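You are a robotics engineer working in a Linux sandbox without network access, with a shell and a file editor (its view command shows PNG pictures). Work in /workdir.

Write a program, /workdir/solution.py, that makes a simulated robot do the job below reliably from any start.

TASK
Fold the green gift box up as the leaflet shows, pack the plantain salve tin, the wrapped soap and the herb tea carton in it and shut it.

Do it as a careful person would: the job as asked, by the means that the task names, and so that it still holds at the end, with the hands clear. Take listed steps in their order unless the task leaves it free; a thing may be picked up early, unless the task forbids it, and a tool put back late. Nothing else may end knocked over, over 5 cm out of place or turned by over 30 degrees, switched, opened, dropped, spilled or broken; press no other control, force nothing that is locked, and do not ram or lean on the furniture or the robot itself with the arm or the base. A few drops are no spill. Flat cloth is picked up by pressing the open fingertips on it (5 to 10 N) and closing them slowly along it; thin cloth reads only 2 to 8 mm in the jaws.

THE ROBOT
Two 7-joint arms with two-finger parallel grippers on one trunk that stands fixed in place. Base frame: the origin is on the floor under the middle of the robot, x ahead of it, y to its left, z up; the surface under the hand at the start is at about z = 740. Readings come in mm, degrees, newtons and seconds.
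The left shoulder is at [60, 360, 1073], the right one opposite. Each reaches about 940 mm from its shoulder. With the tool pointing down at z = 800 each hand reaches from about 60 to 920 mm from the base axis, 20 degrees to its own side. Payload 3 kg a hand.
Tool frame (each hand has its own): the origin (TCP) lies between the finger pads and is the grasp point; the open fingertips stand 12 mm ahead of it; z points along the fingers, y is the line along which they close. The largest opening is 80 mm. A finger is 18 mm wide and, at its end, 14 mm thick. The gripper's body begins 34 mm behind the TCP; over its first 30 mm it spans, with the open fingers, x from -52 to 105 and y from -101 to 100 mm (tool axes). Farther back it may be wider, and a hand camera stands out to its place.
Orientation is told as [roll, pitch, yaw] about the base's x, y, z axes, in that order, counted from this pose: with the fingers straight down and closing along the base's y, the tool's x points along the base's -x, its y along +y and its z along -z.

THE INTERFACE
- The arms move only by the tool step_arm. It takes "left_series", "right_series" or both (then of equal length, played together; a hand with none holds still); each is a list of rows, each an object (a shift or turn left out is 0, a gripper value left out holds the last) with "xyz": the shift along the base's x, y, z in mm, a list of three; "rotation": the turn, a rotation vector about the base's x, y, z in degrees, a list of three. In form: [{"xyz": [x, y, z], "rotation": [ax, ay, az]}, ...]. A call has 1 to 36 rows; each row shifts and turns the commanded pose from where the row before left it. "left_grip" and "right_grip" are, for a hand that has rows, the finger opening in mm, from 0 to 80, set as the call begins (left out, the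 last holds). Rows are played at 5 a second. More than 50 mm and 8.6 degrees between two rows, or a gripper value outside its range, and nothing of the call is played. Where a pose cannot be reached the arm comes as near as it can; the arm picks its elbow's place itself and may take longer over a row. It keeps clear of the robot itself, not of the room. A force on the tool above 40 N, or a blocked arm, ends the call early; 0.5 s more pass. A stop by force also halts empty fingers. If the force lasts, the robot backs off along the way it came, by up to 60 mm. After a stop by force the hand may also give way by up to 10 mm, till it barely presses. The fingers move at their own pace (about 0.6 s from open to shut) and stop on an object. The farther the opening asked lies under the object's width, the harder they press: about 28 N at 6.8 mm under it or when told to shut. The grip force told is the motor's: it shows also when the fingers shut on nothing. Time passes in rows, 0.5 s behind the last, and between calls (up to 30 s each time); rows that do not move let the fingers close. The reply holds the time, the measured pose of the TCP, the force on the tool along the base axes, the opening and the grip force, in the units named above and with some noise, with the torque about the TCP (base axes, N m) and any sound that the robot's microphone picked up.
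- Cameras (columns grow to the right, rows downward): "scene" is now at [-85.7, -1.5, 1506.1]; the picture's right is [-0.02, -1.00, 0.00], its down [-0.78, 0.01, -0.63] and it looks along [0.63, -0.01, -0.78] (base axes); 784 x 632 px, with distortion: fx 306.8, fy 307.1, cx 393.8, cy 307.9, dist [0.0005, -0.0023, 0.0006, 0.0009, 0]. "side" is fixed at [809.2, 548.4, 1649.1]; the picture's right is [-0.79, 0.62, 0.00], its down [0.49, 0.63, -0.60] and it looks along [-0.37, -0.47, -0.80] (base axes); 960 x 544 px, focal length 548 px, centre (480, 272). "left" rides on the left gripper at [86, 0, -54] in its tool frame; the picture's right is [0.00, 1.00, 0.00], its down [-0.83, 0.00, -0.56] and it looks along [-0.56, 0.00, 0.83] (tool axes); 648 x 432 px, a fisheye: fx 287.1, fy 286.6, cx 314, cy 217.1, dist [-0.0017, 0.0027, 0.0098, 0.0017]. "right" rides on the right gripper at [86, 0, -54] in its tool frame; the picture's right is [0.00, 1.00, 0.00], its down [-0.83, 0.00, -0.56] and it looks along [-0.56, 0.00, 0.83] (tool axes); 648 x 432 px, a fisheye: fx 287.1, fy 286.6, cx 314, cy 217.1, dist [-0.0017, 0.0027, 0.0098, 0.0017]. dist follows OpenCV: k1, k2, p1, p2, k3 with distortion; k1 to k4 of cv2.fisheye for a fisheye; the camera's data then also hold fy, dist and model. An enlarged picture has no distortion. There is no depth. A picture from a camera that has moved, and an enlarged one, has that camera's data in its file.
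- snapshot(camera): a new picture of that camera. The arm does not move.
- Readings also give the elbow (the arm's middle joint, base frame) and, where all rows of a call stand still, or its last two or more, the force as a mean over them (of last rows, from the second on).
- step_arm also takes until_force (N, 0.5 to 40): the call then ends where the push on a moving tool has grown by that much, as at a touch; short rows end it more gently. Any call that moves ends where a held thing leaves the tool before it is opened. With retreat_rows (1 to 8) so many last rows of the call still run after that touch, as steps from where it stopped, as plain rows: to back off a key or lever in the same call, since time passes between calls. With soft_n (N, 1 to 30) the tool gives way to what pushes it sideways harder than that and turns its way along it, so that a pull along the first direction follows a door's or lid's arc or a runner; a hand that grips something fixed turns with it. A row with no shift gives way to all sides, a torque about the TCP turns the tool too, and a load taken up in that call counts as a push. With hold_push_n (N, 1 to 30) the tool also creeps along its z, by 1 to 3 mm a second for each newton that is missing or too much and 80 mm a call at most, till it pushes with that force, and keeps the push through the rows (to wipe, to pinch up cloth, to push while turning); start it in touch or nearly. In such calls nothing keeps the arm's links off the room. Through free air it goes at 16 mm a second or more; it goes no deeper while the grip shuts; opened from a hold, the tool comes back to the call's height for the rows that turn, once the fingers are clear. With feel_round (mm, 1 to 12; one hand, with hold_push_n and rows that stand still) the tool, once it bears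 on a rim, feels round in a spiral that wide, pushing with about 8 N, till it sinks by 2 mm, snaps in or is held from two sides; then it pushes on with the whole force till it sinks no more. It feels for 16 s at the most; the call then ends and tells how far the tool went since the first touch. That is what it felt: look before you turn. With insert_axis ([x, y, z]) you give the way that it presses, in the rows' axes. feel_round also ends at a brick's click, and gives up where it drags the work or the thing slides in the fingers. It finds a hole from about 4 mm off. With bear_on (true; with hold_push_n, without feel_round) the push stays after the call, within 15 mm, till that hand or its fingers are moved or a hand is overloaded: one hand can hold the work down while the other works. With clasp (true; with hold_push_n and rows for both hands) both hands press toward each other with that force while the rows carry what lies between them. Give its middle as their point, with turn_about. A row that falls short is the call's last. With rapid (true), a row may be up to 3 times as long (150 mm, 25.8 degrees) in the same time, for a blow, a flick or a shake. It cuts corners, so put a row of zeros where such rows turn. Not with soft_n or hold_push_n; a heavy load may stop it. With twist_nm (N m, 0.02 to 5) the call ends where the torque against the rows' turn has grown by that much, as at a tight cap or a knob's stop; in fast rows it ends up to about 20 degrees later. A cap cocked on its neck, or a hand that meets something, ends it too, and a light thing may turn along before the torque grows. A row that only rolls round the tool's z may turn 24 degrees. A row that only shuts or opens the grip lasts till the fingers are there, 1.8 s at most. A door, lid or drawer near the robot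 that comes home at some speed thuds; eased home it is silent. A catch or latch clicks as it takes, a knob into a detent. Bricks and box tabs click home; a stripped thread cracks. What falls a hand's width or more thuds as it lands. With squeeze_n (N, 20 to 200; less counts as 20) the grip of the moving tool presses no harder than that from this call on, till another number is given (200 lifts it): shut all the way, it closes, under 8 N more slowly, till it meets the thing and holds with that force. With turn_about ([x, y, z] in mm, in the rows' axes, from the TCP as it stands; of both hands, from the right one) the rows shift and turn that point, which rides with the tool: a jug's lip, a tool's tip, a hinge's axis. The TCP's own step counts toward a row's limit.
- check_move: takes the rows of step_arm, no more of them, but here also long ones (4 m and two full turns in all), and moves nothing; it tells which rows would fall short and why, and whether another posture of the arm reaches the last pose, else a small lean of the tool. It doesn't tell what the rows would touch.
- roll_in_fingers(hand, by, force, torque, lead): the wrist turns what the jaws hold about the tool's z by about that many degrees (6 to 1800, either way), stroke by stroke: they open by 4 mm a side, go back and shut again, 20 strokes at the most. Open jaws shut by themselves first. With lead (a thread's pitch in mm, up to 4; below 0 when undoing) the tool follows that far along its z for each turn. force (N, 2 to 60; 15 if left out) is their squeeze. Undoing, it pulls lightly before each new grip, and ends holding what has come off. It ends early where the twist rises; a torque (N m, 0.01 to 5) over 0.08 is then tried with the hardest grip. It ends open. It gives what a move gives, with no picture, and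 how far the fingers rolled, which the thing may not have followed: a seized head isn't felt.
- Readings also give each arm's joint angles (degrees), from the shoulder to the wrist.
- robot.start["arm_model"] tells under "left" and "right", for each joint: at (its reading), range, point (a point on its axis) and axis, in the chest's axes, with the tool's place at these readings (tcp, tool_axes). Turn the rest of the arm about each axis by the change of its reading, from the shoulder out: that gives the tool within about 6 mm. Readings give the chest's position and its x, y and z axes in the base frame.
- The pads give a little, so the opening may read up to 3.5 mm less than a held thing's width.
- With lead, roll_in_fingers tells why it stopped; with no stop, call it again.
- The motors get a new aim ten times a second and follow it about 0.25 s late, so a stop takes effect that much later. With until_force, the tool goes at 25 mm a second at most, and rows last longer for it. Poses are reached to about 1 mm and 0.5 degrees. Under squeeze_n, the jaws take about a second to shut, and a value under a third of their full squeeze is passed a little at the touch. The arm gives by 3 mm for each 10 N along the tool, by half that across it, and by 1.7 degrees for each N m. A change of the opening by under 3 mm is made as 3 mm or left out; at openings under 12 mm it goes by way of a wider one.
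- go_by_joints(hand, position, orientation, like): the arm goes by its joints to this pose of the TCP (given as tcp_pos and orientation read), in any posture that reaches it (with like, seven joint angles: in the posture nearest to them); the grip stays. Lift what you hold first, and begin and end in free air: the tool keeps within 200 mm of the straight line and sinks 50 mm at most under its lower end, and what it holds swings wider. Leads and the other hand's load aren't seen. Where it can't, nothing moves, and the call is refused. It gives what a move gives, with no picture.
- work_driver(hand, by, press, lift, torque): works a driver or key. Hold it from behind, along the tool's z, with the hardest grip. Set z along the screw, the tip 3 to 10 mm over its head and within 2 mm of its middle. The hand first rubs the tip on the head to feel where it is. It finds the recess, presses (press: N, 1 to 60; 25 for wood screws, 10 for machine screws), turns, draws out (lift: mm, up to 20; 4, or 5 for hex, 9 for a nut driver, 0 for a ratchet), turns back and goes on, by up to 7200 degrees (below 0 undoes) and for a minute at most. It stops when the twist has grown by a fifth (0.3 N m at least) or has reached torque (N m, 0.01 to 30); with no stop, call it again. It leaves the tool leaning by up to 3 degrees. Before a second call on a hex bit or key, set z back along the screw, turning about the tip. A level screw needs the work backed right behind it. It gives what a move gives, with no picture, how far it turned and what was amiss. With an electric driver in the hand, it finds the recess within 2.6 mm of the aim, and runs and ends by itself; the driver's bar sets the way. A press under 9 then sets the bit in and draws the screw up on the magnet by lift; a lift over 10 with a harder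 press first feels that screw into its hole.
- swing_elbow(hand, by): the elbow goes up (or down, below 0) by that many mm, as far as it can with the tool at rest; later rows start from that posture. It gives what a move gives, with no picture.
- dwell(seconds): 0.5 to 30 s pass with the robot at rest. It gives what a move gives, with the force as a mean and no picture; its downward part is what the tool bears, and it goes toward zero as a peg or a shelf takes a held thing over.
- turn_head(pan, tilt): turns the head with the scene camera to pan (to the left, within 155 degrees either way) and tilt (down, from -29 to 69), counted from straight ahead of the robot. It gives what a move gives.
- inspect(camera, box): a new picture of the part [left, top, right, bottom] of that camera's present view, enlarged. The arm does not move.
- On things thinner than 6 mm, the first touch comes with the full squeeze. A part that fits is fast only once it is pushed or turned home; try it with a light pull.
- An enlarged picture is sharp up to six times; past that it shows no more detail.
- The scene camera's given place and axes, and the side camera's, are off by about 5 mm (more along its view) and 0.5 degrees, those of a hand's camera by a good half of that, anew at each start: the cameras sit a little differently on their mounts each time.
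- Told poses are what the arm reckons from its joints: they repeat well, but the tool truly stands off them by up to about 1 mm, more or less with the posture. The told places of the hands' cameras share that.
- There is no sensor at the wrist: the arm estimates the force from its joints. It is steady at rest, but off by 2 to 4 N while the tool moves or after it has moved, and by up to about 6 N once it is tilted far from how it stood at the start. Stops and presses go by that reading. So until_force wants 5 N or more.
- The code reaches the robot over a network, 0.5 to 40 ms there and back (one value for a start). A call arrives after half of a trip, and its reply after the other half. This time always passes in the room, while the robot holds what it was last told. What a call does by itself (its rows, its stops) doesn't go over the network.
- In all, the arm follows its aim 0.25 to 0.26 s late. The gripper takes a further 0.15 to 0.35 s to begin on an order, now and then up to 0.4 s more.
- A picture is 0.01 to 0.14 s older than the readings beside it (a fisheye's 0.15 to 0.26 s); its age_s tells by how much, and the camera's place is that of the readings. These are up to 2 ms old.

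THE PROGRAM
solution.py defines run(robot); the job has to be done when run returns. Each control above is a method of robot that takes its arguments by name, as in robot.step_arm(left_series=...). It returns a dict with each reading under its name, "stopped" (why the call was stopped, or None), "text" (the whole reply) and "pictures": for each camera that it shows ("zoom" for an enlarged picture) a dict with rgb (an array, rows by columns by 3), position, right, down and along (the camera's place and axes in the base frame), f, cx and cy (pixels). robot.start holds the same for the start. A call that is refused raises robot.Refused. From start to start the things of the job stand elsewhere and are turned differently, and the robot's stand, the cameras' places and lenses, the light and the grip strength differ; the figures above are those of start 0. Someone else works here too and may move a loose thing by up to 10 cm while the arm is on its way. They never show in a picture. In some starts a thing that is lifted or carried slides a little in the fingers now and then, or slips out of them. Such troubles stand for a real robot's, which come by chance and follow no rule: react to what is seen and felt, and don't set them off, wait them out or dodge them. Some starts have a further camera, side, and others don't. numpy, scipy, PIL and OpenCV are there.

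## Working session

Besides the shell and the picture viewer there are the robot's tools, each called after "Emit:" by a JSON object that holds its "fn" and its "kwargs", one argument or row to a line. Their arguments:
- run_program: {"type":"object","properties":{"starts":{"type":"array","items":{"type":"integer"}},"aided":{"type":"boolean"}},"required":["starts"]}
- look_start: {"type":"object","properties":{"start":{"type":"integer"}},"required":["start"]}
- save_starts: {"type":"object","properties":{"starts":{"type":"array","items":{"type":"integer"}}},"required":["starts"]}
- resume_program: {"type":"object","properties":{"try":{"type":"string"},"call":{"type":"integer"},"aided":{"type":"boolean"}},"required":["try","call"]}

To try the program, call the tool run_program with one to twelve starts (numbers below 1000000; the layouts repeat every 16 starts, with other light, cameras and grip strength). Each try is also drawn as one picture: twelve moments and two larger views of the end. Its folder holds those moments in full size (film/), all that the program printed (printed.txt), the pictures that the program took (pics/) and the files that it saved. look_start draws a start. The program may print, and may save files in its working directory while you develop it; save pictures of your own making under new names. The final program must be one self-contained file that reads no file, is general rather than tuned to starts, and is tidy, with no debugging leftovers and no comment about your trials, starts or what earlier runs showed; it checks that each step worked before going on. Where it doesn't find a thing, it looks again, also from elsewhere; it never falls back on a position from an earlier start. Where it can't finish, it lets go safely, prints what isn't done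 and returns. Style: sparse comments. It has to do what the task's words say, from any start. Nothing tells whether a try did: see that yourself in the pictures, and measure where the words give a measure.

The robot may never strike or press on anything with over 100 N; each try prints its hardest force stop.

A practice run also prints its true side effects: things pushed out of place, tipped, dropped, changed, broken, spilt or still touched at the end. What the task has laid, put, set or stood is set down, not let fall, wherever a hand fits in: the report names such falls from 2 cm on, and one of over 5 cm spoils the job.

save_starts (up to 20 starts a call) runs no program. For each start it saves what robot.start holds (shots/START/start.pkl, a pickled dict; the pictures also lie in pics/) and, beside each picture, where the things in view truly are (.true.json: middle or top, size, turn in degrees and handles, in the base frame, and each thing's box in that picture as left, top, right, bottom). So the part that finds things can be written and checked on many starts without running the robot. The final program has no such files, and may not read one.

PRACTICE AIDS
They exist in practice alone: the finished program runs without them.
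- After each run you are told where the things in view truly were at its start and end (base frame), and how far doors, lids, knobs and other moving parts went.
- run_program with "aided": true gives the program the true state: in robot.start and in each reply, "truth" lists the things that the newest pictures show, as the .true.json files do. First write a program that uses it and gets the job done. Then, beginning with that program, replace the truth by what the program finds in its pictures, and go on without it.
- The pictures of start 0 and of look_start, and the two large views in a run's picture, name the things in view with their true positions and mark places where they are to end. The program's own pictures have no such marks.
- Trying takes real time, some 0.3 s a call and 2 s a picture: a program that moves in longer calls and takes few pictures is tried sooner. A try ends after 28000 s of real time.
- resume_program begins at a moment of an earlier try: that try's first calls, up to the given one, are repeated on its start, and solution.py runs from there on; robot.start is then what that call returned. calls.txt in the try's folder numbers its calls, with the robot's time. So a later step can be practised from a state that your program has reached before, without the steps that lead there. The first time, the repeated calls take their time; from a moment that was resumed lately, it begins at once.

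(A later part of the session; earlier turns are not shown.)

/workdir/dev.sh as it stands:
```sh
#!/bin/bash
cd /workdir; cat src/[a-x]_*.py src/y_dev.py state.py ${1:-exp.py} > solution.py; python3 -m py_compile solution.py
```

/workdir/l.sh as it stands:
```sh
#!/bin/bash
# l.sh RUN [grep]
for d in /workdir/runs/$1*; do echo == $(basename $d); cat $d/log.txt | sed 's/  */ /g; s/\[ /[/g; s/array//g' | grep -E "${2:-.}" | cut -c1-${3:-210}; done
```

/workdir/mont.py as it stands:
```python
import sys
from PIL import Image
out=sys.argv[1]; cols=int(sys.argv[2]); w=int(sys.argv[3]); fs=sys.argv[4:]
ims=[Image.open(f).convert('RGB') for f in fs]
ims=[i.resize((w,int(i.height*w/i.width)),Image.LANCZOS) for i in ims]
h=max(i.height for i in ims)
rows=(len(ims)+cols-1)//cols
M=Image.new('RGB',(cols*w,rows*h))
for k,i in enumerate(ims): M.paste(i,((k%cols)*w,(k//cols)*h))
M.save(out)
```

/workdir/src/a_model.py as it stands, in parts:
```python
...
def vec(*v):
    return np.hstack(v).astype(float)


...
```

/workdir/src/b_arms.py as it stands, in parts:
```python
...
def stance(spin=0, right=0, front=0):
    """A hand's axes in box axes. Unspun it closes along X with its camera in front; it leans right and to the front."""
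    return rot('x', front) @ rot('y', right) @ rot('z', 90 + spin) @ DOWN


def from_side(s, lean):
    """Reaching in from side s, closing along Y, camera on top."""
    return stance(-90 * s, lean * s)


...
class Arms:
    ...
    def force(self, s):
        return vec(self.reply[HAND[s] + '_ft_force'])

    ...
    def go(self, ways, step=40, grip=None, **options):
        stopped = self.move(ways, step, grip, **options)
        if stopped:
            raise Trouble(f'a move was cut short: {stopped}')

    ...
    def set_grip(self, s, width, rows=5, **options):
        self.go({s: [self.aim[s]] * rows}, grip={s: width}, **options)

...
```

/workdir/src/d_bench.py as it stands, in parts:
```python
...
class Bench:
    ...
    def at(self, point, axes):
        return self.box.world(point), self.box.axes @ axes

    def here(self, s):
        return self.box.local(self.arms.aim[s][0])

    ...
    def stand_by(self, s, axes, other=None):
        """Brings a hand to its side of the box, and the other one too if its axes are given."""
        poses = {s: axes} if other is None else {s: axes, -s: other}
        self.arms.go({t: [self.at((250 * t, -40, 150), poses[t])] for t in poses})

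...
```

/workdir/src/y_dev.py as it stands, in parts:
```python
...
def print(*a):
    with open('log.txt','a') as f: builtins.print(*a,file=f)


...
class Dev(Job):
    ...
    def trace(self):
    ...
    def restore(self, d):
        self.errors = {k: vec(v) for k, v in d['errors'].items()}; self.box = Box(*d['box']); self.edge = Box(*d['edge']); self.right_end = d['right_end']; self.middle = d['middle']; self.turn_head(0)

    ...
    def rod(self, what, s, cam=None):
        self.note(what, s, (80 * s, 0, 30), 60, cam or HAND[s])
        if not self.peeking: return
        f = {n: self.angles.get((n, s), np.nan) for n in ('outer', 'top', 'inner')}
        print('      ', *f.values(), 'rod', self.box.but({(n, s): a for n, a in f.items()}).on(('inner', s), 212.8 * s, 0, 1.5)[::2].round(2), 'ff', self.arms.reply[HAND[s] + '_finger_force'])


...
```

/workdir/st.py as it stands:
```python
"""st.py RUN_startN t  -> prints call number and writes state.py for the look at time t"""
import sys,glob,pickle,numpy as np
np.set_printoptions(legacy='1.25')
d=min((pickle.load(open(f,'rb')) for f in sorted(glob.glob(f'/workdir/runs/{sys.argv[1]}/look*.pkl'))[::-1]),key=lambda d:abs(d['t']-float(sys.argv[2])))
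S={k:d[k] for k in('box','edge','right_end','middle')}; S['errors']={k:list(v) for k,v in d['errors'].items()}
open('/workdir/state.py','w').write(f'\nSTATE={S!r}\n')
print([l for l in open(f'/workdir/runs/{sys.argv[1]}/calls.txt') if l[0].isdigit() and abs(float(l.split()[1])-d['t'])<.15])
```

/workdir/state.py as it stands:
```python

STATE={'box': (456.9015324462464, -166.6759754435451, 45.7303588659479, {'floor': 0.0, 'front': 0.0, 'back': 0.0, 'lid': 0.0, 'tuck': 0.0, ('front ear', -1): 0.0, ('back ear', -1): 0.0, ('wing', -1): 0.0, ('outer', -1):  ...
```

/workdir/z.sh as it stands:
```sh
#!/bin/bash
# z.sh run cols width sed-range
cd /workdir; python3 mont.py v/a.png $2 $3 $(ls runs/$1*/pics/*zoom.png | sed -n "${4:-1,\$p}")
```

```bash
cd /workdir; ./l.sh 058 'Box.*=|!|fail|^[a-z]' 200 | sed 's/[()]//g; s/the force on the tool passed its limit//'
```

```text
== 058_start11
[66.6] ! ['lay_out:1066', 'slide_blank:678'] stopped in row 5 right hand:  at 40 N the reading
[153.9] ! ['walls:1071', 'fold_front:692'] right hand out of reach, approached as far as the arm can: row 2 row 2: the arm would mee
a move was cut short: out of reach ['walls:1071', 'fold_front:692', 'go:268']
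[154] fail: l p[16.5 3. 6.6] e[1.5 0. 2. ] F[-6.4 0.3 32. ] g79.9 q[29 37 14 116 9 47 -148]
[154] fail: r p[29.3 -150.6 -1.8] e[0. 0. 0.] F[-0.2 0.4 0. ] g0.0 q[41 33 33 148 -103 68 -10]
== 058_start12
[34.8] ! ['lay_out:1062', 'set_aside:1022'] stopped in row 2 left hand: the force on the tool changed by as much as was asked; the c
[129.6] ! ['lay_out:1066', 'slide_blank:677'] stopped in row 3 right hand:  at 40 N the reading
[207.4] #48 Box510.8,5.1,-86.6 sh0.97 [-0.2 0.1 -0.6] front=86 back=1 lid=-1 feL=-7/-8 beL=0/0 feR=-8/-8 beR=-1/0
[297.5] #50 Box499.6,1.7,-86.1 sh0.99 [0.6 0.7 -0.1] front=84 back=88 lid=9 feL=-7/-8 beL=-14/-13 feR=-8/-8 beR=-14
[319.2] #51 Box515.8,5.1,-86.2 sh0.99 [-0.2 0.1 -0.2] front=86 back=84 lid=8 feL=-6/-8 beL=-14/-13 feR=-8/-8 beR=-14
[366.5] #54 Box516.7,6.0,-86.0 sh0.99 [-0.3 -0. 0. ] front=80 back=86 lid=7 feL=-6/-8 beL=-14/-13 feR=84/80 beR=79
[414.4] #57 Box514.6,4.9,-87.6 sh0.99 [-0.4 -0.1 -0.6] front=86 back=87 lid=7 feL=82/80 beL=80/80 feR=83/80 beR=79
[458.9] #60 Box513.8,4.3,-87.8 sh0.99 [-0.2 0.3 0.2] front=86 back=80 lid=7 outerR=49/49 topR=3/1 innerR=0/1
[501.8] ! ['side:1106', 'roll_side:857'] stopped in row 1 right hand:  at 54 N the reading
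[516.8] #74 Box516.0,4.0,-88.0 sh0.93 [0. 1. 0.] front=88 back=81 lid=7 outerR=87/89 topR=126/72 innerR=70/102
[562.4] #77 Box521.7,-1.2,-85.1 sh0.79 [-0.3 -0.2 -0.1] front=87 back=81 lid=7 outerL=49/49 topL=0/1 innerL=2/1 feR=90/83 outerR=87/52 topR=126/47 innerR=70/64
[605.2] ! ['side:1106', 'roll_side:857'] stopped in row 1 left hand:  at 50 N the readings
[621.3] #91 Box970.2,17.0,-90.8 sh0.45 [551.2 -339. 23.2] front=165/84 back=81/82 lid=7/6 feL=82/88 beL=80/88 outerL=30/85 topL=10/55 innerL=2/77 feR=90/80
[621.3] #93 Box559.5,333.1,306.7 sh0.21 [141.5 -22.9 60.7] front=90/84 back=101/82 lid=-9/6 outerL=86/85 topL=90/55 innerL=90/77 feR=90/80
the box is in a shape that cannot be made out ['side:1108', 'look:644']
[621] fail: l p[-102.5 -31. 240.1] e[0.3 0.1 0.1] F[-0.8 -0.1 -1.6] g30.1 q[-4 -15 -2 148 -1 47 -4]
[621] fail: r p[544.7 -501.2 239.6] e[0.3 0.2 -0.4] F[0.7 -1. 0.4] g29.7 q[-7 -15 1 148 0 47 -6]
== 058_start2
[159.4] #39 Box418.6,52.4,272.4 sh0.98 [0.6 0.4 0.4] front=86 back=1 lid=-1 feL=-9/-10 beL=-0/0 feR=-9/-10 beR=-1/0
[175.8] ! ['walls:1074', 'fold_back:755'] stopped in row 6 left hand:  at 40 N the readings
[223.0] ! ['fold_back:768', 'lift_off:289'] stopped in row 2 left hand:  at 65 N the readings
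[257.4] #41 Box410.7,54.3,271.6 sh0.99 [0.7 0.3 0.6] front=85 back=89 lid=8/8 feL=-9/-9 beL=-15/-14 feR=-10 beR=-16
[305.2] #44 Box607.3,106.4,314.1 sh0.96 [1.3 -0.6 0.1] front=84/84 back=88/88 lid=10/10 feL=-5/-7 beL=-16/-15 feR=-7 beR=-16
[334.5] #45 Box423.5,53.6,-87.3 sh0.99 [0.5 -0.4 -0.3] front=86 back=83 lid=9/10 feL=-6/-7 beL=-16/-15 feR=-7 beR=-16
[381.7] #48 Box424.6,52.7,-87.4 sh0.98 [0.6 -0.3 0.6] front=83 back=86 lid=8/9 feL=78/79 beL=82/82 feR=-7 beR=-16
[427.3] #51 Box425.2,53.3,-87.0 sh0.92 [0.2 0.3 -0. ] front=86 back=71 lid=8/9 outerR=44 topR=5/10 innerR=5/1
[457.3] ! ['side:1106', 'roll_side:850'] stopped in row 1 right hand:  at 40 N the reading
[485.9] #65 Box879.9,-68.9,-108.9 sh0.25 [431.9 281.1 -43.9] front=103/80 back=89/70 lid=8/9 feR=90/-32 beR=90/-14 outerR=163/47 topR=90/141 innerR=90/4
[485.9] #67 Box570.2,-333.7,219.0 sh0.16 [122.2 16.3 -76. ] front=108/80 back=92/70 lid=2/9 feR=90/-32 beR=90/-14 outerR=75/47 topR=88/140 innerR=90/4
the box is in a shape that cannot be made out ['side:1108', 'look:644']
[486] fail: l p[-325.1 -664.7 240. ] e[0.1 0.2 0. ] F[-0.5 -1.6 0.9] g29.8 q[-4 -15 -1 148 0 47 -5]
[486] fail: r p[122. -1.9 240.1] e[-0.2 -0.2 0.1] F[-0.6 -0.1 -0.8] g30.0 q[-6 -15 1 148 0 47 -5]
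== 058_start3
[33.4] ! ['lay_out:1062', 'set_aside:1021'] stopped in row 9 left hand: the held thing left the tool; the commanded pose is now the 
a move was cut short: stopped in row 9 left hand: the held thing left the tool; the commanded pose is now the measured one ['lay_out:1062', 'set_aside:1021', 'go:268']
[33] fail: l p[167.1 -245.3 18.1] e[0. 0. 0.] F[-1.2 -0.7 0.6] g35.3 q[10 28 -5 133 8 20 -2]
[33] fail: r p[10.7 467.1 240.1] e[-0. 0.2 0.1] F[-0.9 -0.1 -2.5] g79.9 q[-5 -15 0 148 0 47 -6]
```

```bash
cd /workdir && ./l.sh 058_start12 . 200 | sed 's/[()]//g; s/the force on the tool passed its limit//' | awk '/^\[414/{p=1} p' | head -64; sed -n 850,860p runs/058_start12/solution.py; ./l.sh 058_start2 '^\[(2[5-9]|30)' 200
```

```text
[414.4] #57 Box514.6,4.9,-87.6 sh0.99 [-0.4 -0.1 -0.6] front=86 back=87 lid=7 feL=82/80 beL=80/80 feR=83/80 beR=79
[429] grip front: l p[-44.7 -54.2 34.5] e[0.3 0.3 1.1] F[-0.4 -0.2 -0.2] g2.9
[435] down: r p[184.1 -36.4 38.8] e[0.1 -0.4 -0.2] F[3.6 -0.1 -1. ] g0.0 innerR=5 front=78 feL=80 topR=6 outerR=25 beL=80 back=84 box[-0.1 0.4 1. ] yaw0.6 tilt0
[446] up: r p[90.6 -36.2 98.8] e[0.4 -0.2 0.2] F[3.9 1.4 0.9] g0.0 front=90 feR=90 outerR=90 beR=90 back=82 box[0.9 0.4 1. ] yaw0.6 tilt0
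[458.9] #60 Box513.8,4.3,-87.8 sh0.99 [-0.2 0.3 0.2] front=86 back=80 lid=7 outerR=49/49 topR=3/1 innerR=0/1
[470] grip front: l p[-61.2 -53.8 33.8] e[-1.2 0.6 0.3] F[-0.4 -1.2 1.9] g2.9
[471] holding: l p[-60.9 -52.2 33.4] e[-0.9 0.2 4.9] F[-2. -4.5 10.5] g2.9 front=91 innerR=1 topR=1 outerR=48 box[0.3 0.2 2. ] yaw-0.2 tilt0
[476] up: r p[138.9 -8.6 105.2] e[0.6 0.4 0. ] F[1.1 -0.1 1.7] g50.2 innerR=3 topR=4 outerR=85 beR=88 box[1.3 1.1 2. ] yaw-0.2 tilt0
[481] over: r p[82.4 -8.7 41.4] e[-0.5 0.3 1.2] F[1. -0.1 2.7] g50.4 topR=67 innerR=58 outerR=90 beR=90 box[0.3 1.2 2. ] yaw0.8 tilt0
[484] width 38: r p[77.3 -8.8 34.8] e[-0.2 0.2 0.8] F[-0.5 -0.2 2.2] g38.5 innerR=65 topR=69 box[1.3 1.1 2. ] yaw-0.2 tilt0
[487] width 32: r p[80.5 -8.8 24.8] e[-0. 0.2 0.8] F[3.1 -0.4 2.7] g30.8 innerR=70 topR=79 beR=92 box[1.3 1.1 2. ] yaw-0.2 tilt0
[489] width 26: r p[84. -8.7 17.7] e[0.5 0.3 0.7] F[0.2 -0.8 0.9] g25.7 innerR=78 outerR=89 topR=82 beR=89 box[1.3 1.1 1. ] yaw-0.2 tilt0
[491] width 21: r p[86.1 -8.9 17.9] e[0.1 0.1 0.9] F[-0.1 -0.6 0.7] g20.9 innerR=84 box[1.3 1.1 2. ] yaw-0.2 tilt0
[497] pinched: r p[89.9 -8.8 18. ] e[0.4 0.2 1. ] F[0.6 -0.2 0.5] g9.0 outerR=90 innerR=110 topR=70 front=86 box[0.3 1.2 2. ] yaw-0.2 tilt0
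 90.0 70.2 109.9 rod [86.8 5.1] ff 40.5
[499] pressed: r p[89.5 -8.4 17.8] e[0. 0.6 0.8] F[3.7 -5.6 18.3] g9.0 box[-0.7 1.2 1. ] yaw-0.2 tilt0
 90.1 70.2 109.9 rod [86.8 5.1] ff 41.3
[501] pressed: r p[89.2 -8. 17.8] e[-0.3 1. 0.8] F[5.9 -9.1 25.2] g9.0 box[-0.6 2.2 1. ] yaw-0.2 tilt0
 90.3 70.5 109.6 rod [86.8 5.1] ff 41.4
[501.8] ! ['side:1106', 'roll_side:857'] stopped in row 1 right hand:  at 54 N the reading
[506] pressed: r p[88.3 -7.3 15.6] e[-1.2 1.7 -1.4] F[3.7 -6. 25.9] g14.5 innerR=102 topR=72 box[0.4 2.2 1. ] yaw-0.2 tilt0
 89.4 72.4 101.5 rod [80.7 5.3] ff 1.4
[508] pressed: r p[88.7 -7.8 15.8] e[-0.8 1.2 -1.2] F[0.5 -0. 9. ] g29.5 box[0.4 2.2 1. ] yaw-0.2 tilt0
 89.3 72.0 101.6 rod [80.5 5.4] ff 0.1
[512] free: r p[260.4 -9.6 166.2] e[0.9 -0.6 0.3] F[0.6 -0.7 0.8] g29.5 box[1.4 2.1 1. ] yaw-0.2 tilt0
 89.3 71.8 101.8 rod [80.5 5.5] ff 0.1
[516.8] #74 Box516.0,4.0,-88.0 sh0.93 [0. 1. 0.] front=88 back=81 lid=7 outerR=87/89 topR=126/72 innerR=70/102
[532] grip front: r p[44.7 -54.4 33.6] e[-0.3 -0.8 0.1] F[0.5 -0.8 0.5] g2.9
[538] down: l p[-183.4 -35.4 39.4] e[0.6 0.6 0.3] F[0.7 -0.9 -0.1] g0.0 innerL=4 front=82 feR=88 topL=6 innerR=82 outerR=84 topR=50 outerL=25 box[0.9 -2.1 5. ] yaw-0.0 tilt4
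[549] up: l p[-89.8 -36. 98.7] e[0.4 0. 0.1] F[1.6 -1.2 0.7] g0.0 front=90 innerR=84 feL=90 outerL=90 box[0.9 -2.1 1. ] yaw-0.0 tilt0
[562.4] #77 Box521.7,-1.2,-85.1 sh0.79 [-0.3 -0.2 -0.1] front=87 back=81 lid=7 outerL=49/49 topL=0/1 innerL=2/1 feR=90/83 outerR=87/52 topR=126/47 innerR=70/64
[574] grip front: r p[59.9 -53.6 33. ] e[-0.1 0.7 -0.5] F[1. 0.5 -0.2] g2.9
[575] holding: r p[59.1 -51.7 33. ] e[-0.9 0.7 4.5] F[2.4 -2. 10.6] g2.9 feR=86 innerR=63 innerL=1 outerR=46 topR=47 beR=79 topL=1 outerL=48 box[0.8 0.2 2. ] yaw0.1 tilt0
[580] up: l p[-137.7 -9.8 105. ] e[0.6 -0.8 -0.2] F[-1.1 -0.4 -1.1] g49.7 innerL=3 topL=3 outerL=85 box[0.8 0.2 2. ] yaw0.1 tilt0
[585] over: l p[-81.7 -9.6 41.3] e[1.1 -0.6 1.1] F[0.5 -0.4 2.1] g49.7 topL=71 innerL=56 outerL=90 beL=90 box[0.9 1.2 1. ] yaw0.1 tilt0
[588] width 38: l p[-76.4 -9.1 34.6] e[1.1 -0.1 0.6] F[0.1 0.4 1.3] g37.8 innerL=62 topL=73 box[0.9 1.2 1. ] yaw0.1 tilt0
[590] width 32: l p[-79.4 -9.4 24.8] e[1.1 -0.4 0.8] F[1.2 -0.4 2.4] g31.9 innerL=69 outerL=88 topL=81 box[0.9 1.2 2. ] yaw0.1 tilt0
[592] width 26: l p[-82.7 -9. 17.8] e[0.8 0. 0.8] F[1.4 0.4 -0.1] g26.2 innerL=76 topL=84 box[0.9 1.2 2. ] yaw0.1 tilt0
[594] width 21: l p[-84.6 -9.6 17.1] e[1.4 -0.6 0.1] F[1. 0.2 -0.8] g21.3 innerL=81 box[0.9 1.2 2. ] yaw0.1 tilt0
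[600] pinched: l p[-88.2 -9. 17.3] e[1.3 -0. 0.3] F[-0.6 -0.7 -0.1] g9.0 outerL=90 innerL=112 topL=69 feR=82 front=86 outerR=45 box[1.9 1.1 2. ] yaw0.1 tilt0
 90.0 68.6 111.5 rod [-86.9 5.3] ff 40.5
[602] pressed: l p[-88.1 -8.3 17.4] e[1.4 0.7 0.4] F[-1.2 -4.7 13.7] g9.0 box[2. 2.1 1. ] yaw0.1 tilt0
 90.0 68.6 111.4 rod [-86.8 5.3] ff 40.7
[604] pressed: l p[-88. -8.1 17.2] e[1.5 0.9 0.2] F[-3.3 -6.2 23.2] g9.0 box[2. 2.1 1. ] yaw0.1 tilt0
 90.2 69.0 111.1 rod [-86.8 5.2] ff 40.6
[605.2] ! ['side:1106', 'roll_side:857'] stopped in row 1 left hand:  at 50 N the readings
[609] pressed: l p[-88.3 -8.3 15.6] e[1.2 0.7 -1.4] F[-3. -5. 22.7] g16.5 innerL=95 topL=76 innerR=66 outerR=43 box[-1. 2.3 1. ] yaw0.1 tilt0
 89.1 75.8 95.3 rod [-78. 5.4] ff 16.2
[612] pressed: l p[-88.3 -8.3 15.8] e[1.2 0.7 -1.2] F[0.5 -0.8 8.6] g30.6 box[-1. 2.3 1. ] yaw0.1 tilt0
 89.0 75.6 95.3 rod [-77.8 5.5] ff 0.0
[616] free: l p[-260.3 -9.2 166.2] e[-0.8 -0.2 0.1] F[-0.8 -0.1 -1.2] g29.9 feL=89 topL=55 outerL=85 innerL=78 beL=88 front=84 lid=6 feR=80 box[-216.3 -73.5 99. ] yaw-25.9 tilt75
 84.8 55.3 77.7 rod [-49.1 28.6] ff 1.5
[621.3] #91 Box970.2,17.0,-90.8 sh0.45 [551.2 -339. 23.2] front=165/84 back=81/82 lid=7/6 feL=82/88 beL=80/88 outerL=30/85 topL=10/55 innerL=2/77 feR=90/80
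[621.3] #93 Box559.5,333.1,306.7 sh0.21 [141.5 -22.9 60.7] front=90/84 back=101/82 lid=-9/6 outerL=86/85 topL=90/55 innerL=90/77 feR=90/80
the box is in a shape that cannot be made out ['side:1108', 'look:644']
[621] fail: l p[-102.5 -31. 240.1] e[0.3 0.1 0.1] F[-0.8 -0.1 -1.6] g30.1 q[-4 -15 -2 148 -1 47 -4]
[621] fail: r p[544.7 -501.2 239.6] e[0.3 0.2 -0.4] F[0.7 -1. 0.4] g29.7 q[-7 -15 1 148 0 47 -6]
            self.arms.move({s: [self.arms.aim[s]] * 3}, grip={s: width})
            self.note(f'width {width}', s, (70 * s, 0, 30), 80)
        self.arms.set_grip(-s, 30)
        self.arms.move({s: [self.at((89.5 * s, line, 17), stance())]}, 4)
        self.arms.move({s: [self.arms.aim[s]] * 7}, grip={s: 0})
        self.rod('pinched', s, 'scene')
        for width, force in ((0, 16), (0, 26), (14, 24), (30, 10)):
            self.arms.move({s: [self.arms.aim[s]] * 7}, grip={s: width}, hold_push_n=force, bear_on=True)
            self.rod('pressed', s, 'scene')
        self.arms.lift_off(s, 25)
        self.arms.go({t: [self.offset(t, 0, 0, 100), self.offset(t, 170 * t, 0, 130)] for t in HAND})
== 058_start2
[257.4] #41 Box(410.7,54.3,271.6) sh0.99 [0.7 0.3 0.6] front=85 back=89 lid=8/8 feL=-9/-9 beL=-15/-14 feR=-10 beR=-16
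[274] back ear: r p[103.9 -1.7 11. ] e[0.1 -0. 0. ] F[-0.4 0.6 0.2] g40.0 tuck=-2 outerL=1 lid=19 beL=-15 box[-3.9 173.5 17. ] yaw31.4 tilt17
[294] ears in: r p[81.5 1.1 14. ] e[5.5 1.1 3. ] F[14.9 0.4 5.7] g51.4 feL=-7 lid=15 back=138 box[-38.7 181.5 31. ] yaw42.4 tilt33
[305.2] #44 Box(607.3,106.4,314.1) sh0.96 [1.3 -0.6 0.1] front=84/84 back=88/88 lid=10/10 feL=-5/-7 beL=-16/-15 feR=-7 beR=-16
```

View /workdir/runs/058_start2/film.png

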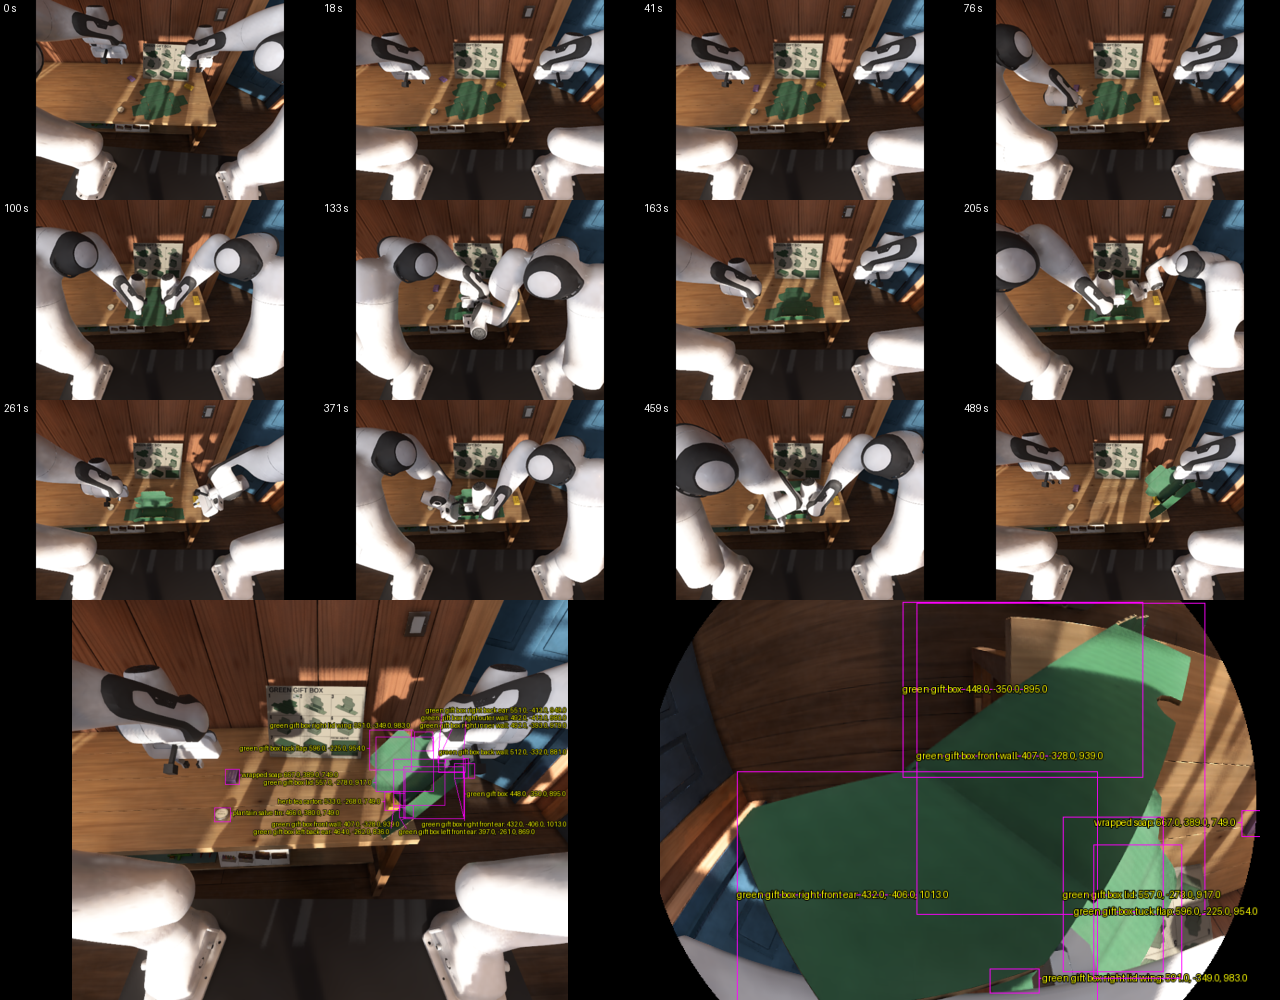

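```bash
cd /workdir && grep -l click runs/*/log.txt runs/*/printed.txt; for r in 035 036 037 038; do f=$(ls runs/${r}*/log.txt 2>/dev/null || ls runs/${r}*/printed.txt); echo == $f; grep -E -B3 -A4 'click' $f | sed 's/  */ /g' | cut -c1-170 | head -22; done
```

```text
runs/036_start15/printed.txt
runs/037_start15/printed.txt
== runs/035_start15/printed.txt
== runs/036_start15/printed.txt
 89.8 69.7 108.3 rod [84.8 5.3] ff 0.0
[370] shut: r p[89.7 -9. 16.9] e[0.2 0. 0.4] F[ 1.1 -0.7 -0.5] g9.2 innerR=111 box[0. 0. 2.] yaw0.0 tilt0
 90.0 69.2 110.8 rod [86.8 5.2] ff 22.7
[372] push: r p[89.3 -8.2 15. ] e[-0.2 0.8 -1.5] F[ 7.2 -7.7 27.3] g9.2 innerR=100 topR=80 back=87 box[-1. -0.1 2. ] yaw1.0 tilt0 heard: click, click
 90.4 79.8 100.5 rod [86.7 4. ] ff 23.4
[375] push open: r p[87.6 -8. 13.6] e[-1.9 1. -2.9] F[ 3.6 -7.2 26.6] g14.4 innerR=90 topR=90 box[-1. -0.1 2. ] yaw1.0 tilt0
 90.5 90.3 89.8 rod [86.4 2.7] ff 0.1
[378] push shut: r p[89. -7.3 13.4] e[-0.5 1.7 -3.1] F[ 4.8 -5.6 24.1] g9.6 back=88 box[-1. -0.1 2. ] yaw1.0 tilt0
== runs/037_start15/printed.txt
[468] width 21: l p[-85. -9.5 17.4] e[ 1. -0.5 0.4] F[3. 0.1 2.4] g22.6 innerL=71 outerL=89 topL=92 box[-1.3 1.2 1. ] yaw0.1 tilt0
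[474] pinched: l p[-89.2 -8.7 17.8] e[0.3 0.3 0.8] F[-0.8 1.3 2.3] g9.2 innerL=106 topL=74 box[0.6 2.3 2. ] yaw0.1 tilt0
 89.9 73.7 106.5 rod [-86.8 4.8] ff 22.9
[475] pressed: l p[-88.3 -8.2 14.6] e[0. 0. 0.] F[-0.4 -0.9 2.7] g9.2 innerL=98 topL=82 box[1.6 2.3 2. ] yaw0.1 tilt0 heard: click, click stops so far: 1, the hardest at 
 90.0 82.1 98.4 rod [-86.8 3.8] ff 23.2
[478] pressed: l p[-86.7 -6.5 14.1] e[ 1.7 1.7 -0.5] F[-2.1 -8.2 28.5] g14.4 innerL=90 outerL=90 topL=90 box[1.6 3.3 1. ] yaw0.1 tilt0 stops so far: 1, the hardest at 40 
 90.4 90.2 90.3 rod [-86.8 2.7] ff 0.1
[480] pressed: l p[-86.5 -6.4 14.1] e[ 1.8 1.8 -0.5] F[-1.8 -8.2 28.8] g30.3 box[1.6 3.3 1. ] yaw0.1 tilt0 stops so far: 1, the hardest at 40 N
== runs/038_start15/printed.txt
```

```bash
cd /workdir && python3 st.py 058_start12 458.9; awk '$2>488 && $2<503' runs/058_start12/calls.txt | tr '\n' ' '; cat > exp.py <<'E'

def main(j,A):
    j.restore(STATE); j.peeking=True; s=1; line=-9
    A.set_grip(-s, 30)
    A.go({s: [j.at((89.5 * s, line, 18), stance())]}, 4)
    A.set_grip(s, 10, 7, squeeze_n=20); j.rod('pinched',s,'scene')
    for z in (14,11,9,7,5,3,1,-1):
        A.go({s: [j.at((89.5 * s, line, z), stance())]}, 1); j.rod(f'z {z}',s,'scene')
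        if A.force(s)[2]>33: break
    A.set_grip(s, 16, 5); j.rod('open',s,'scene')
    A.set_grip(s, 30, 5); j.rod('open',s,'scene')
    A.go({s: [j.at((89.5 * s, line, 30), stance())]}, 3); j.rod('up',s,'scene'); print(A.clicks)
E
./dev.sh
```

```text
['250 458.9 s go_by_joints\n', '251 458.9 s inspect\n']
270 489.4 s step_arm 271 489.4 s inspect 272 490.1 s step_arm 273 491.4 s step_arm 274 491.4 s inspect 275 493.8 s step_arm 276 494.4 s step_arm 277 497.0 s step_arm 278 497.0 s inspect 279 498.9 s step_arm 280 498.9 s inspect 281 500.8 s step_arm 282 500.8 s inspect 283 501.8 s step_arm 
```

Emit:
{"fn": "resume_program", "kwargs": {
  "try": "058_start12",
  "call": 274,
  "aided": true
}}

```text
start 12: the program ran to its end; ended at 514 s after 30 calls; force stops 1, the hardest at 40 N; side effects: none; picture: runs/059_start12/film.png
truly, at the start (base frame, mm): green gift box middle [707.0, -9.0, 741.0], turned 63.0 degrees; plantain salve tin middle [510.0, 262.0, 749.0], turned -156.0 degrees; green gift box inside top [703.0, -7.0, 743.0], turned 63.0 degrees; wrapped soap middle [648.0, 229.0, 749.0], turned -41.0 degrees; herb tea carton middle [570.0, -288.0, 749.0], turned 111.0 degrees; green gift box right lid wing middle [611.0, 156.0, 741.0], turned to 0.0 degrees (shut 90.0, open 0.0); green gift box right back ear middle [688.0, 128.0, 741.0], turned to 0.0 degrees (shut 90.0, open 0.0); green gift box left inner wall middle [622.0, -174.0, 741.0], turned to 0.0 degrees (shut 90.0, open 0.0); green gift box left wall top middle [636.0, -146.0, 741.0], turned to 0.0 degrees (shut 90.0, open 0.0); green gift box tuck flap middle [497.0, 99.0, 741.0], turned to -0.0 degrees (shut 90.0, open 0.0); green gift box left outer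 wall middle [651.0, -117.0, 741.0], turned to -0.0 degrees (shut 90.0, open 0.0); green gift box left front ear middle [726.0, -146.0, 741.0], turned to -0.0 degrees (shut 90.0, open 0.0); green gift box lid middle [564.0, 65.0, 741.0], turned to -0.0 degrees (shut 90.0, open 0.0); green gift box right inner wall middle [791.0, 156.0, 741.0], turned to 0.0 degrees (shut 90.0, open 0.0); green gift box right wall top middle [777.0, 128.0, 741.0], turned to 0.0 degrees (shut 90.0, open 0.0); green gift box left back ear middle [584.0, -73.0, 741.0], turned to 0.0 degrees (shut 90.0, open 0.0)
truly, at the end (base frame, mm): green gift box middle [516.0, 6.0, 741.0], turned -88.0 degrees; plantain salve tin middle [546.0, 393.0, 749.0], turned -156.0 degrees; green gift box inside top [520.0, 6.0, 743.0], turned -88.0 degrees; wrapped soap middle [639.0, 340.0, 749.0], turned 4.0 degrees; herb tea carton middle [593.0, -315.0, 749.0], turned 5.0 degrees; green gift box right outer wall middle [519.0, -88.0, 770.0], turned to 89.5 degrees (shut 90.0, open 0.0); green gift box right inner wall middle [519.0, -81.0, 771.0], turned to 89.8 degrees (shut 90.0, open 0.0); green gift box right wall top middle [519.0, -85.0, 799.0], turned to 89.5 degrees (shut 90.0, open 0.0); green gift box right front ear middle [489.0, -86.0, 769.0], turned to 89.4 degrees (shut 90.0, open 0.0); green gift box left front ear middle [481.0, 98.0, 769.0], turned to 79.9 degrees (shut 90.0, open 0.0); green gift box right back ear middle [550.0, -83.0, 769.0], turned to 89.4 degrees (shut 90.0, open 0.0); green gift box front wall middle [462.0, 3.0, 770.0], turned to 88.0 degrees (shut 90.0, open 0.0); green gift box left back ear middle [543.0, 101.0, 769.0], turned to 79.5 degrees (shut 90.0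, open 0.0); green gift box left outer wall middle [511.0, 127.0, 742.0], turned to 0.4 degrees (shut 90.0, open 0.0); green gift box right lid wing middle [570.0, -95.0, 850.0], turned to 1.3 degrees (shut 90.0, open 0.0); green gift box back wall middle [569.0, 8.0, 770.0], turned to 88.1 degrees (shut 90.0, open 0.0)
truly, parts that move: green gift box right lid wing turns from 90 (shut) to 0 (open) degrees: 0 at the start, 0 to 9.2 on the way, 1.3 at the end; green gift box right back ear turns from 90 (shut) to 0 (open) degrees: 0 at the start, -27.8 to 133.6 on the way, 89.4 at the end; green gift box left inner wall turns from 90 (shut) to 0 (open) degrees: 0 at the start, 0 to 0.2 on the way, 0.1 at the end; green gift box left wall top turns from 90 (shut) to 0 (open) degrees: 0 at the start, -0.1 to 0.4 on the way, -0.1 at the end; green gift box tuck flap turns from 90 (shut) to 0 (open) degrees: -0 at the start, -0 to -0 on the way, 0 at the end; green gift box left outer wall turns from 90 (shut) to 0 (open) degrees: -0 at the start, -0 to 3.1 on the way, 0.4 at the end; green gift box left front ear turns from 90 (shut) to 0 (open) degrees: -0 at the start, -21 to 135.8 on the way, 79.9 at the end; green gift box lid turns from 90 (shut) to 0 (open) degrees: -0 at the start, -0 to 22.5 on the way, 6.5 at the end
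```

```bash
cd /workdir && ./l.sh 059 . 200 | sed 's/[()]//g'; python3 st.py 058_start2 257.4; cat > exp.py <<'E'

def main(j,A):
    j.restore(STATE); j.peeking=True; s=1
    j.cam='side' if 'side' in j.robot.start['pictures'] else 'scene'
    j.trace()
    j.stand_by(s, from_side(s, 47), stance())
    a,b=j.here(-1),vec(-34,-4,83)
    for t in (.3,.5,.7,.85,1): A.go({-1:[j.at(a+t*(b-a),stance(front=4))]},grip={-1:50})
    for z in (70,50,30): A.go({-1:[j.at((-34,-4,z),stance(front=4))]})
E
./dev.sh
```

```text
== 059_start12
[496.9] ! ['main:1253', 'set_grip:279'] stopped in row 2 right hand: the held thing left the tool; the commanded pose is now the
[499] pinched: r p[89.4 -9. 17.6] e[-0.1 0. -0.4] F[1.6 -0.7 0.6] g9.5 outerR=90 innerR=110 feR=90 topR=70 feL=80 beR=90 front=86 beL=80 wingR=1 back=82 box[-0.7 1.2 2. ] yaw-0.2 tilt0
 89.9 69.9 109.8 rod [86.4 5.2] ff 1.7
[500] z 14: r p[89.4 -8.7 15.7] e[-0.1 0.3 1.7] F[2.1 -1.8 4.5] g9.7 innerR=106 topR=74 box[-0.7 1.2 1. ] yaw-0.2 tilt0
 89.8 74.2 105.6 rod [86.4 4.7] ff 1.4
[501] z 11: r p[89.3 -8.4 15.3] e[-0.2 0.6 4.3] F[3.1 -3.6 10.6] g9.9 innerR=102 topR=78 box[-0.7 1.2 1. ] yaw-0.2 tilt0
 89.7 77.5 102.2 rod [86.2 4.3] ff 2.9
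[502.2] ! ['run:1241', 'main:1255'] heard: click, click
[502] z 9: r p[89.2 -8.2 15. ] e[-0.3 0.8 6. ] F[3.9 -3.3 14.9] g9.9 innerR=99 topR=80 box[-0.7 1.2 1. ] yaw-0.2 tilt0
 89.6 80.2 99.4 rod [86. 4.] ff 3.3
[503] z 7: r p[89. -8.1 15. ] e[-0.5 0.9 8. ] F[4.6 -5.1 20. ] g10.1 front=88 back=88 box[-0.7 1.2 1. ] yaw-0.2 tilt0
 89.9 80.2 99.2 rod [85.8 4. ] ff 4.5
[504] z 5: r p[88.8 -8.1 14.6] e[-0.7 0.9 9.6] F[5.4 -6.2 23.7] g10.3 innerR=97 topR=84 box[-0.7 1.2 1. ] yaw-0.2 tilt0
 89.9 83.6 96.8 rod [86.7 3.6] ff 4.8
[505] z 3: r p[89.2 -8.1 13.7] e[-0.3 0.9 10.7] F[6. -6.6 26.1] g10.6 innerR=91 topR=90 box[-0.7 1.2 2. ] yaw-0.2 tilt0
 89.8 89.7 90.7 rod [86.7 2.9] ff 5.9
[506] z 1: r p[89.1 -8.2 13.7] e[-0.4 0.8 12.7] F[6.8 -8.1 29.8] g10.8 box[-0.7 1.2 2. ] yaw-0.2 tilt0
 89.9 90.0 90.5 rod [86.8 2.8] ff 6.2
[507] z -1: r p[89. -8.1 13.6] e[-0.5 0.9 14.6] F[6.4 -10.4 36.9] g10.8 box[-0.7 1.2 2. ] yaw-0.2 tilt0
 89.9 90.5 90.0 rod [86.8 2.8] ff 5.7
[510] open: r p[88.9 -7.8 13.8] e[-0.6 1.2 14.8] F[1.8 0.2 0.7] g15.6 box[-1.6 2.3 1. ] yaw-0.2 tilt0
 89.5 89.5 89.8 rod [85.6 2.9] ff 0.1
[511] open: r p[88.9 -7.8 13.8] e[-0.6 1.2 14.8] F[1.5 0.4 0.1] g29.7 box[-1.6 2.3 1. ] yaw-0.2 tilt0
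 89.5 89.5 89.8 rod [85.6 2.9] ff 0.1
[514] up: r p[89.7 -9.5 30.3] e[0.2 -0.5 0.3] F[1.4 -0.4 -0.1] g29.7 box[-1.6 2.3 1. ] yaw-0.2 tilt0
 89.5 89.5 89.8 rod [85.6 2.9] ff 0.1
2
['148 257.4 s go_by_joints\n', '149 257.4 s inspect\n']
```

Emit:
{"fn": "resume_program", "kwargs": {
  "try": "058_start2",
  "call": 149,
  "aided": true
}}

```text
start 2: the program ran to its end; ended at 269 s after 21 calls; force stops 2, the hardest at 65 N; side effects: none; picture: runs/060_start2/film.png
truly, at the start (base frame, mm): green gift box middle [501.0, 62.0, 741.0], turned -70.0 degrees; plantain salve tin middle [428.0, 348.0, 749.0], turned 88.0 degrees; green gift box inside top [505.0, 63.0, 743.0], turned -70.0 degrees; wrapped soap middle [782.0, 353.0, 749.0], turned -129.0 degrees; herb tea carton middle [710.0, -170.0, 749.0], turned 58.0 degrees; green gift box right inner wall middle [564.0, -112.0, 741.0], turned to 0.0 degrees (shut 90.0, open 0.0); green gift box right wall top middle [553.0, -82.0, 741.0], turned to 0.0 degrees (shut 90.0, open 0.0); green gift box right back ear middle [614.0, -17.0, 741.0], turned to 0.0 degrees (shut 90.0, open 0.0); green gift box right outer wall middle [543.0, -53.0, 741.0], turned to -0.0 degrees (shut 90.0, open 0.0); green gift box right lid wing middle [687.0, 21.0, 741.0], turned to 0.0 degrees (shut 90.0, open 0.0); green gift box right front ear middle [465.0, -71.0, 741.0], turned to -0.0 degrees (shut 90.0, open 0.0); gift box leaflet middle [889.0, 34.0, 873.0], turned -92.0 degrees; green gift box back wall middle [577.0, 90.0, 741.0], turned to -0.0 degrees (shut 90.0, open 0.0); green gift box left lid wing middle [617.0, 214.0, 741.0], turned to 0.0 degrees (shut 90.0, open 0.0); green gift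 box lid middle [652.0, 117.0, 741.0], turned to -0.0 degrees (shut 90.0, open 0.0); green gift box left back ear middle [537.0, 195.0, 741.0], turned to 0.0 degrees (shut 90.0, open 0.0)
truly, at the end (base frame, mm): green gift box middle [539.0, 8.0, 741.0], turned -80.0 degrees; plantain salve tin middle [466.0, 380.0, 749.0], turned 88.0 degrees; green gift box inside top [543.0, 9.0, 743.0], turned -80.0 degrees; wrapped soap middle [667.0, 389.0, 749.0], turned -177.0 degrees; herb tea carton middle [533.0, -268.0, 749.0], turned 1.0 degrees; green gift box left front ear middle [461.0, 109.0, 768.0], turned to -9.0 degrees (shut 90.0, open 0.0); green gift box front wall middle [484.0, -2.0, 770.0], turned to 83.6 degrees (shut 90.0, open 0.0); green gift box left outer wall middle [517.0, 128.0, 742.0], turned to 0.0 degrees (shut 90.0, open 0.0); green gift box left wall top middle [511.0, 160.0, 742.0], turned to -0.1 degrees (shut 90.0, open 0.0); green gift box left inner wall middle [506.0, 190.0, 742.0], turned to 0.1 degrees (shut 90.0, open 0.0); green gift box left lid wing middle [560.0, 116.0, 849.0], turned to 0.1 degrees (shut 90.0, open 0.0); green gift box left back ear middle [575.0, 129.0, 769.0], turned to -14.4 degrees (shut 90.0, open 0.0); green gift box back wall middle [589.0, 17.0, 770.0], turned to 93.0 degrees (shut 90.0, open 0.0); green gift box lid middle [578.0, 15.0, 848.0], turned to 7.8 degrees (shut 90.0, open 0.0); green gift box right front ear middle [500.0, -113.0, 768.0], turned to -9.8 degrees (shut 90.0, open 0.0); green gift box tuck flap middle [564.0, 13.0, 923.0], turned to -0.6 degrees (shut 90.0, open 0.0)
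truly, parts that move: green gift box right inner wall turns from 90 (shut) to 0 (open) degrees: 0 at the start, 0 to 0 on the way, -0 at the end; green gift box right wall top turns from 90 (shut) to 0 (open) degrees: 0 at the start, 0 to 0 on the way, 0 at the end; green gift box right back ear turns from 90 (shut) to 0 (open) degrees: 0 at the start, -31.3 to 0.1 on the way, -14.5 at the end; green gift box right outer wall turns from 90 (shut) to 0 (open) degrees: -0 at the start, -0 to 0.6 on the way, 0.1 at the end; green gift box right lid wing turns from 90 (shut) to 0 (open) degrees: 0 at the start, 0 to 9.3 on the way, 1.5 at the end; green gift box right front ear turns from 90 (shut) to 0 (open) degrees: -0 at the start, -23.5 to -0 on the way, -9.8 at the end; green gift box back wall turns from 90 (shut) to 0 (open) degrees: -0 at the start, -0.1 to 149 on the way, 93 at the end; green gift box left lid wing turns from 90 (shut) to 0 (open) degrees: 0 at the start, 0 to 0.2 on the way, 0.1 at the end
```

```bash
cd /workdir && ./l.sh 060 . 200 | sed 's/[()]//g'; ./z.sh 060 4 400 '1,8p'
```

```text
== 060_start2
[262] stand_by:599 l[-248 17 150]F[-2 2 1] r[250 -40 149]F[-1 -1 0]: wingR=2 beL=-14 feR=-10 feL=-9 box[0.3 -0.7 1. ] yaw-0.6 tilt0
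[263] main:1255 l[-183 10 130]F[0 0 -1] r[250 -40 150]F[-1 -1 0]: lid=8 box[0.3 -0.7 1. ] yaw-0.6 tilt0
[264] main:1255 l[-140 7 117]F[-1 0 0] r[250 -40 150]F[-1 -1 -1]: back=90 front=84 box[0.3 -0.7 1. ] yaw-0.6 tilt0
[265] main:1255 l[-97 3 104]F[0 -1 0] r[250 -40 150]F[-2 -1 -1]: box[0.3 -0.7 1. ] yaw-0.6 tilt0
[266] main:1255 l[-66 0 97]F[-4 0 9] r[250 -40 150]F[-2 0 -1]: lid=11 back=91 box[27.4 4.6 2. ] yaw-1.6 tilt0
[266] main:1255 l[-33 -4 88]F[-5 -2 12] r[250 -40 150]F[-2 0 1]: lid=18 back=97 box[60.1 29.7 2. ] yaw-1.6 tilt0
[267] main:1256 l[-33 -3 71]F[-1 -2 4] r[250 -40 150]F[-1 1 0]: lid=11 tuck=-3 back=118 box[57.5 80.8 1. ] yaw4.4 tilt0
[268] main:1256 l[-33 -3 51]F[-1 1 3] r[250 -40 150]F[-2 1 0]: tuck=-7 back=130 box[52.3 110. 1. ] yaw6.4 tilt0
[269] main:1256 l[-33 -3 30]F[1 0 0] r[250 -40 150]F[-2 1 1]: back=93 lid=8 tuck=-1 box[49.8 127. 1. ] yaw8.4 tilt0
```

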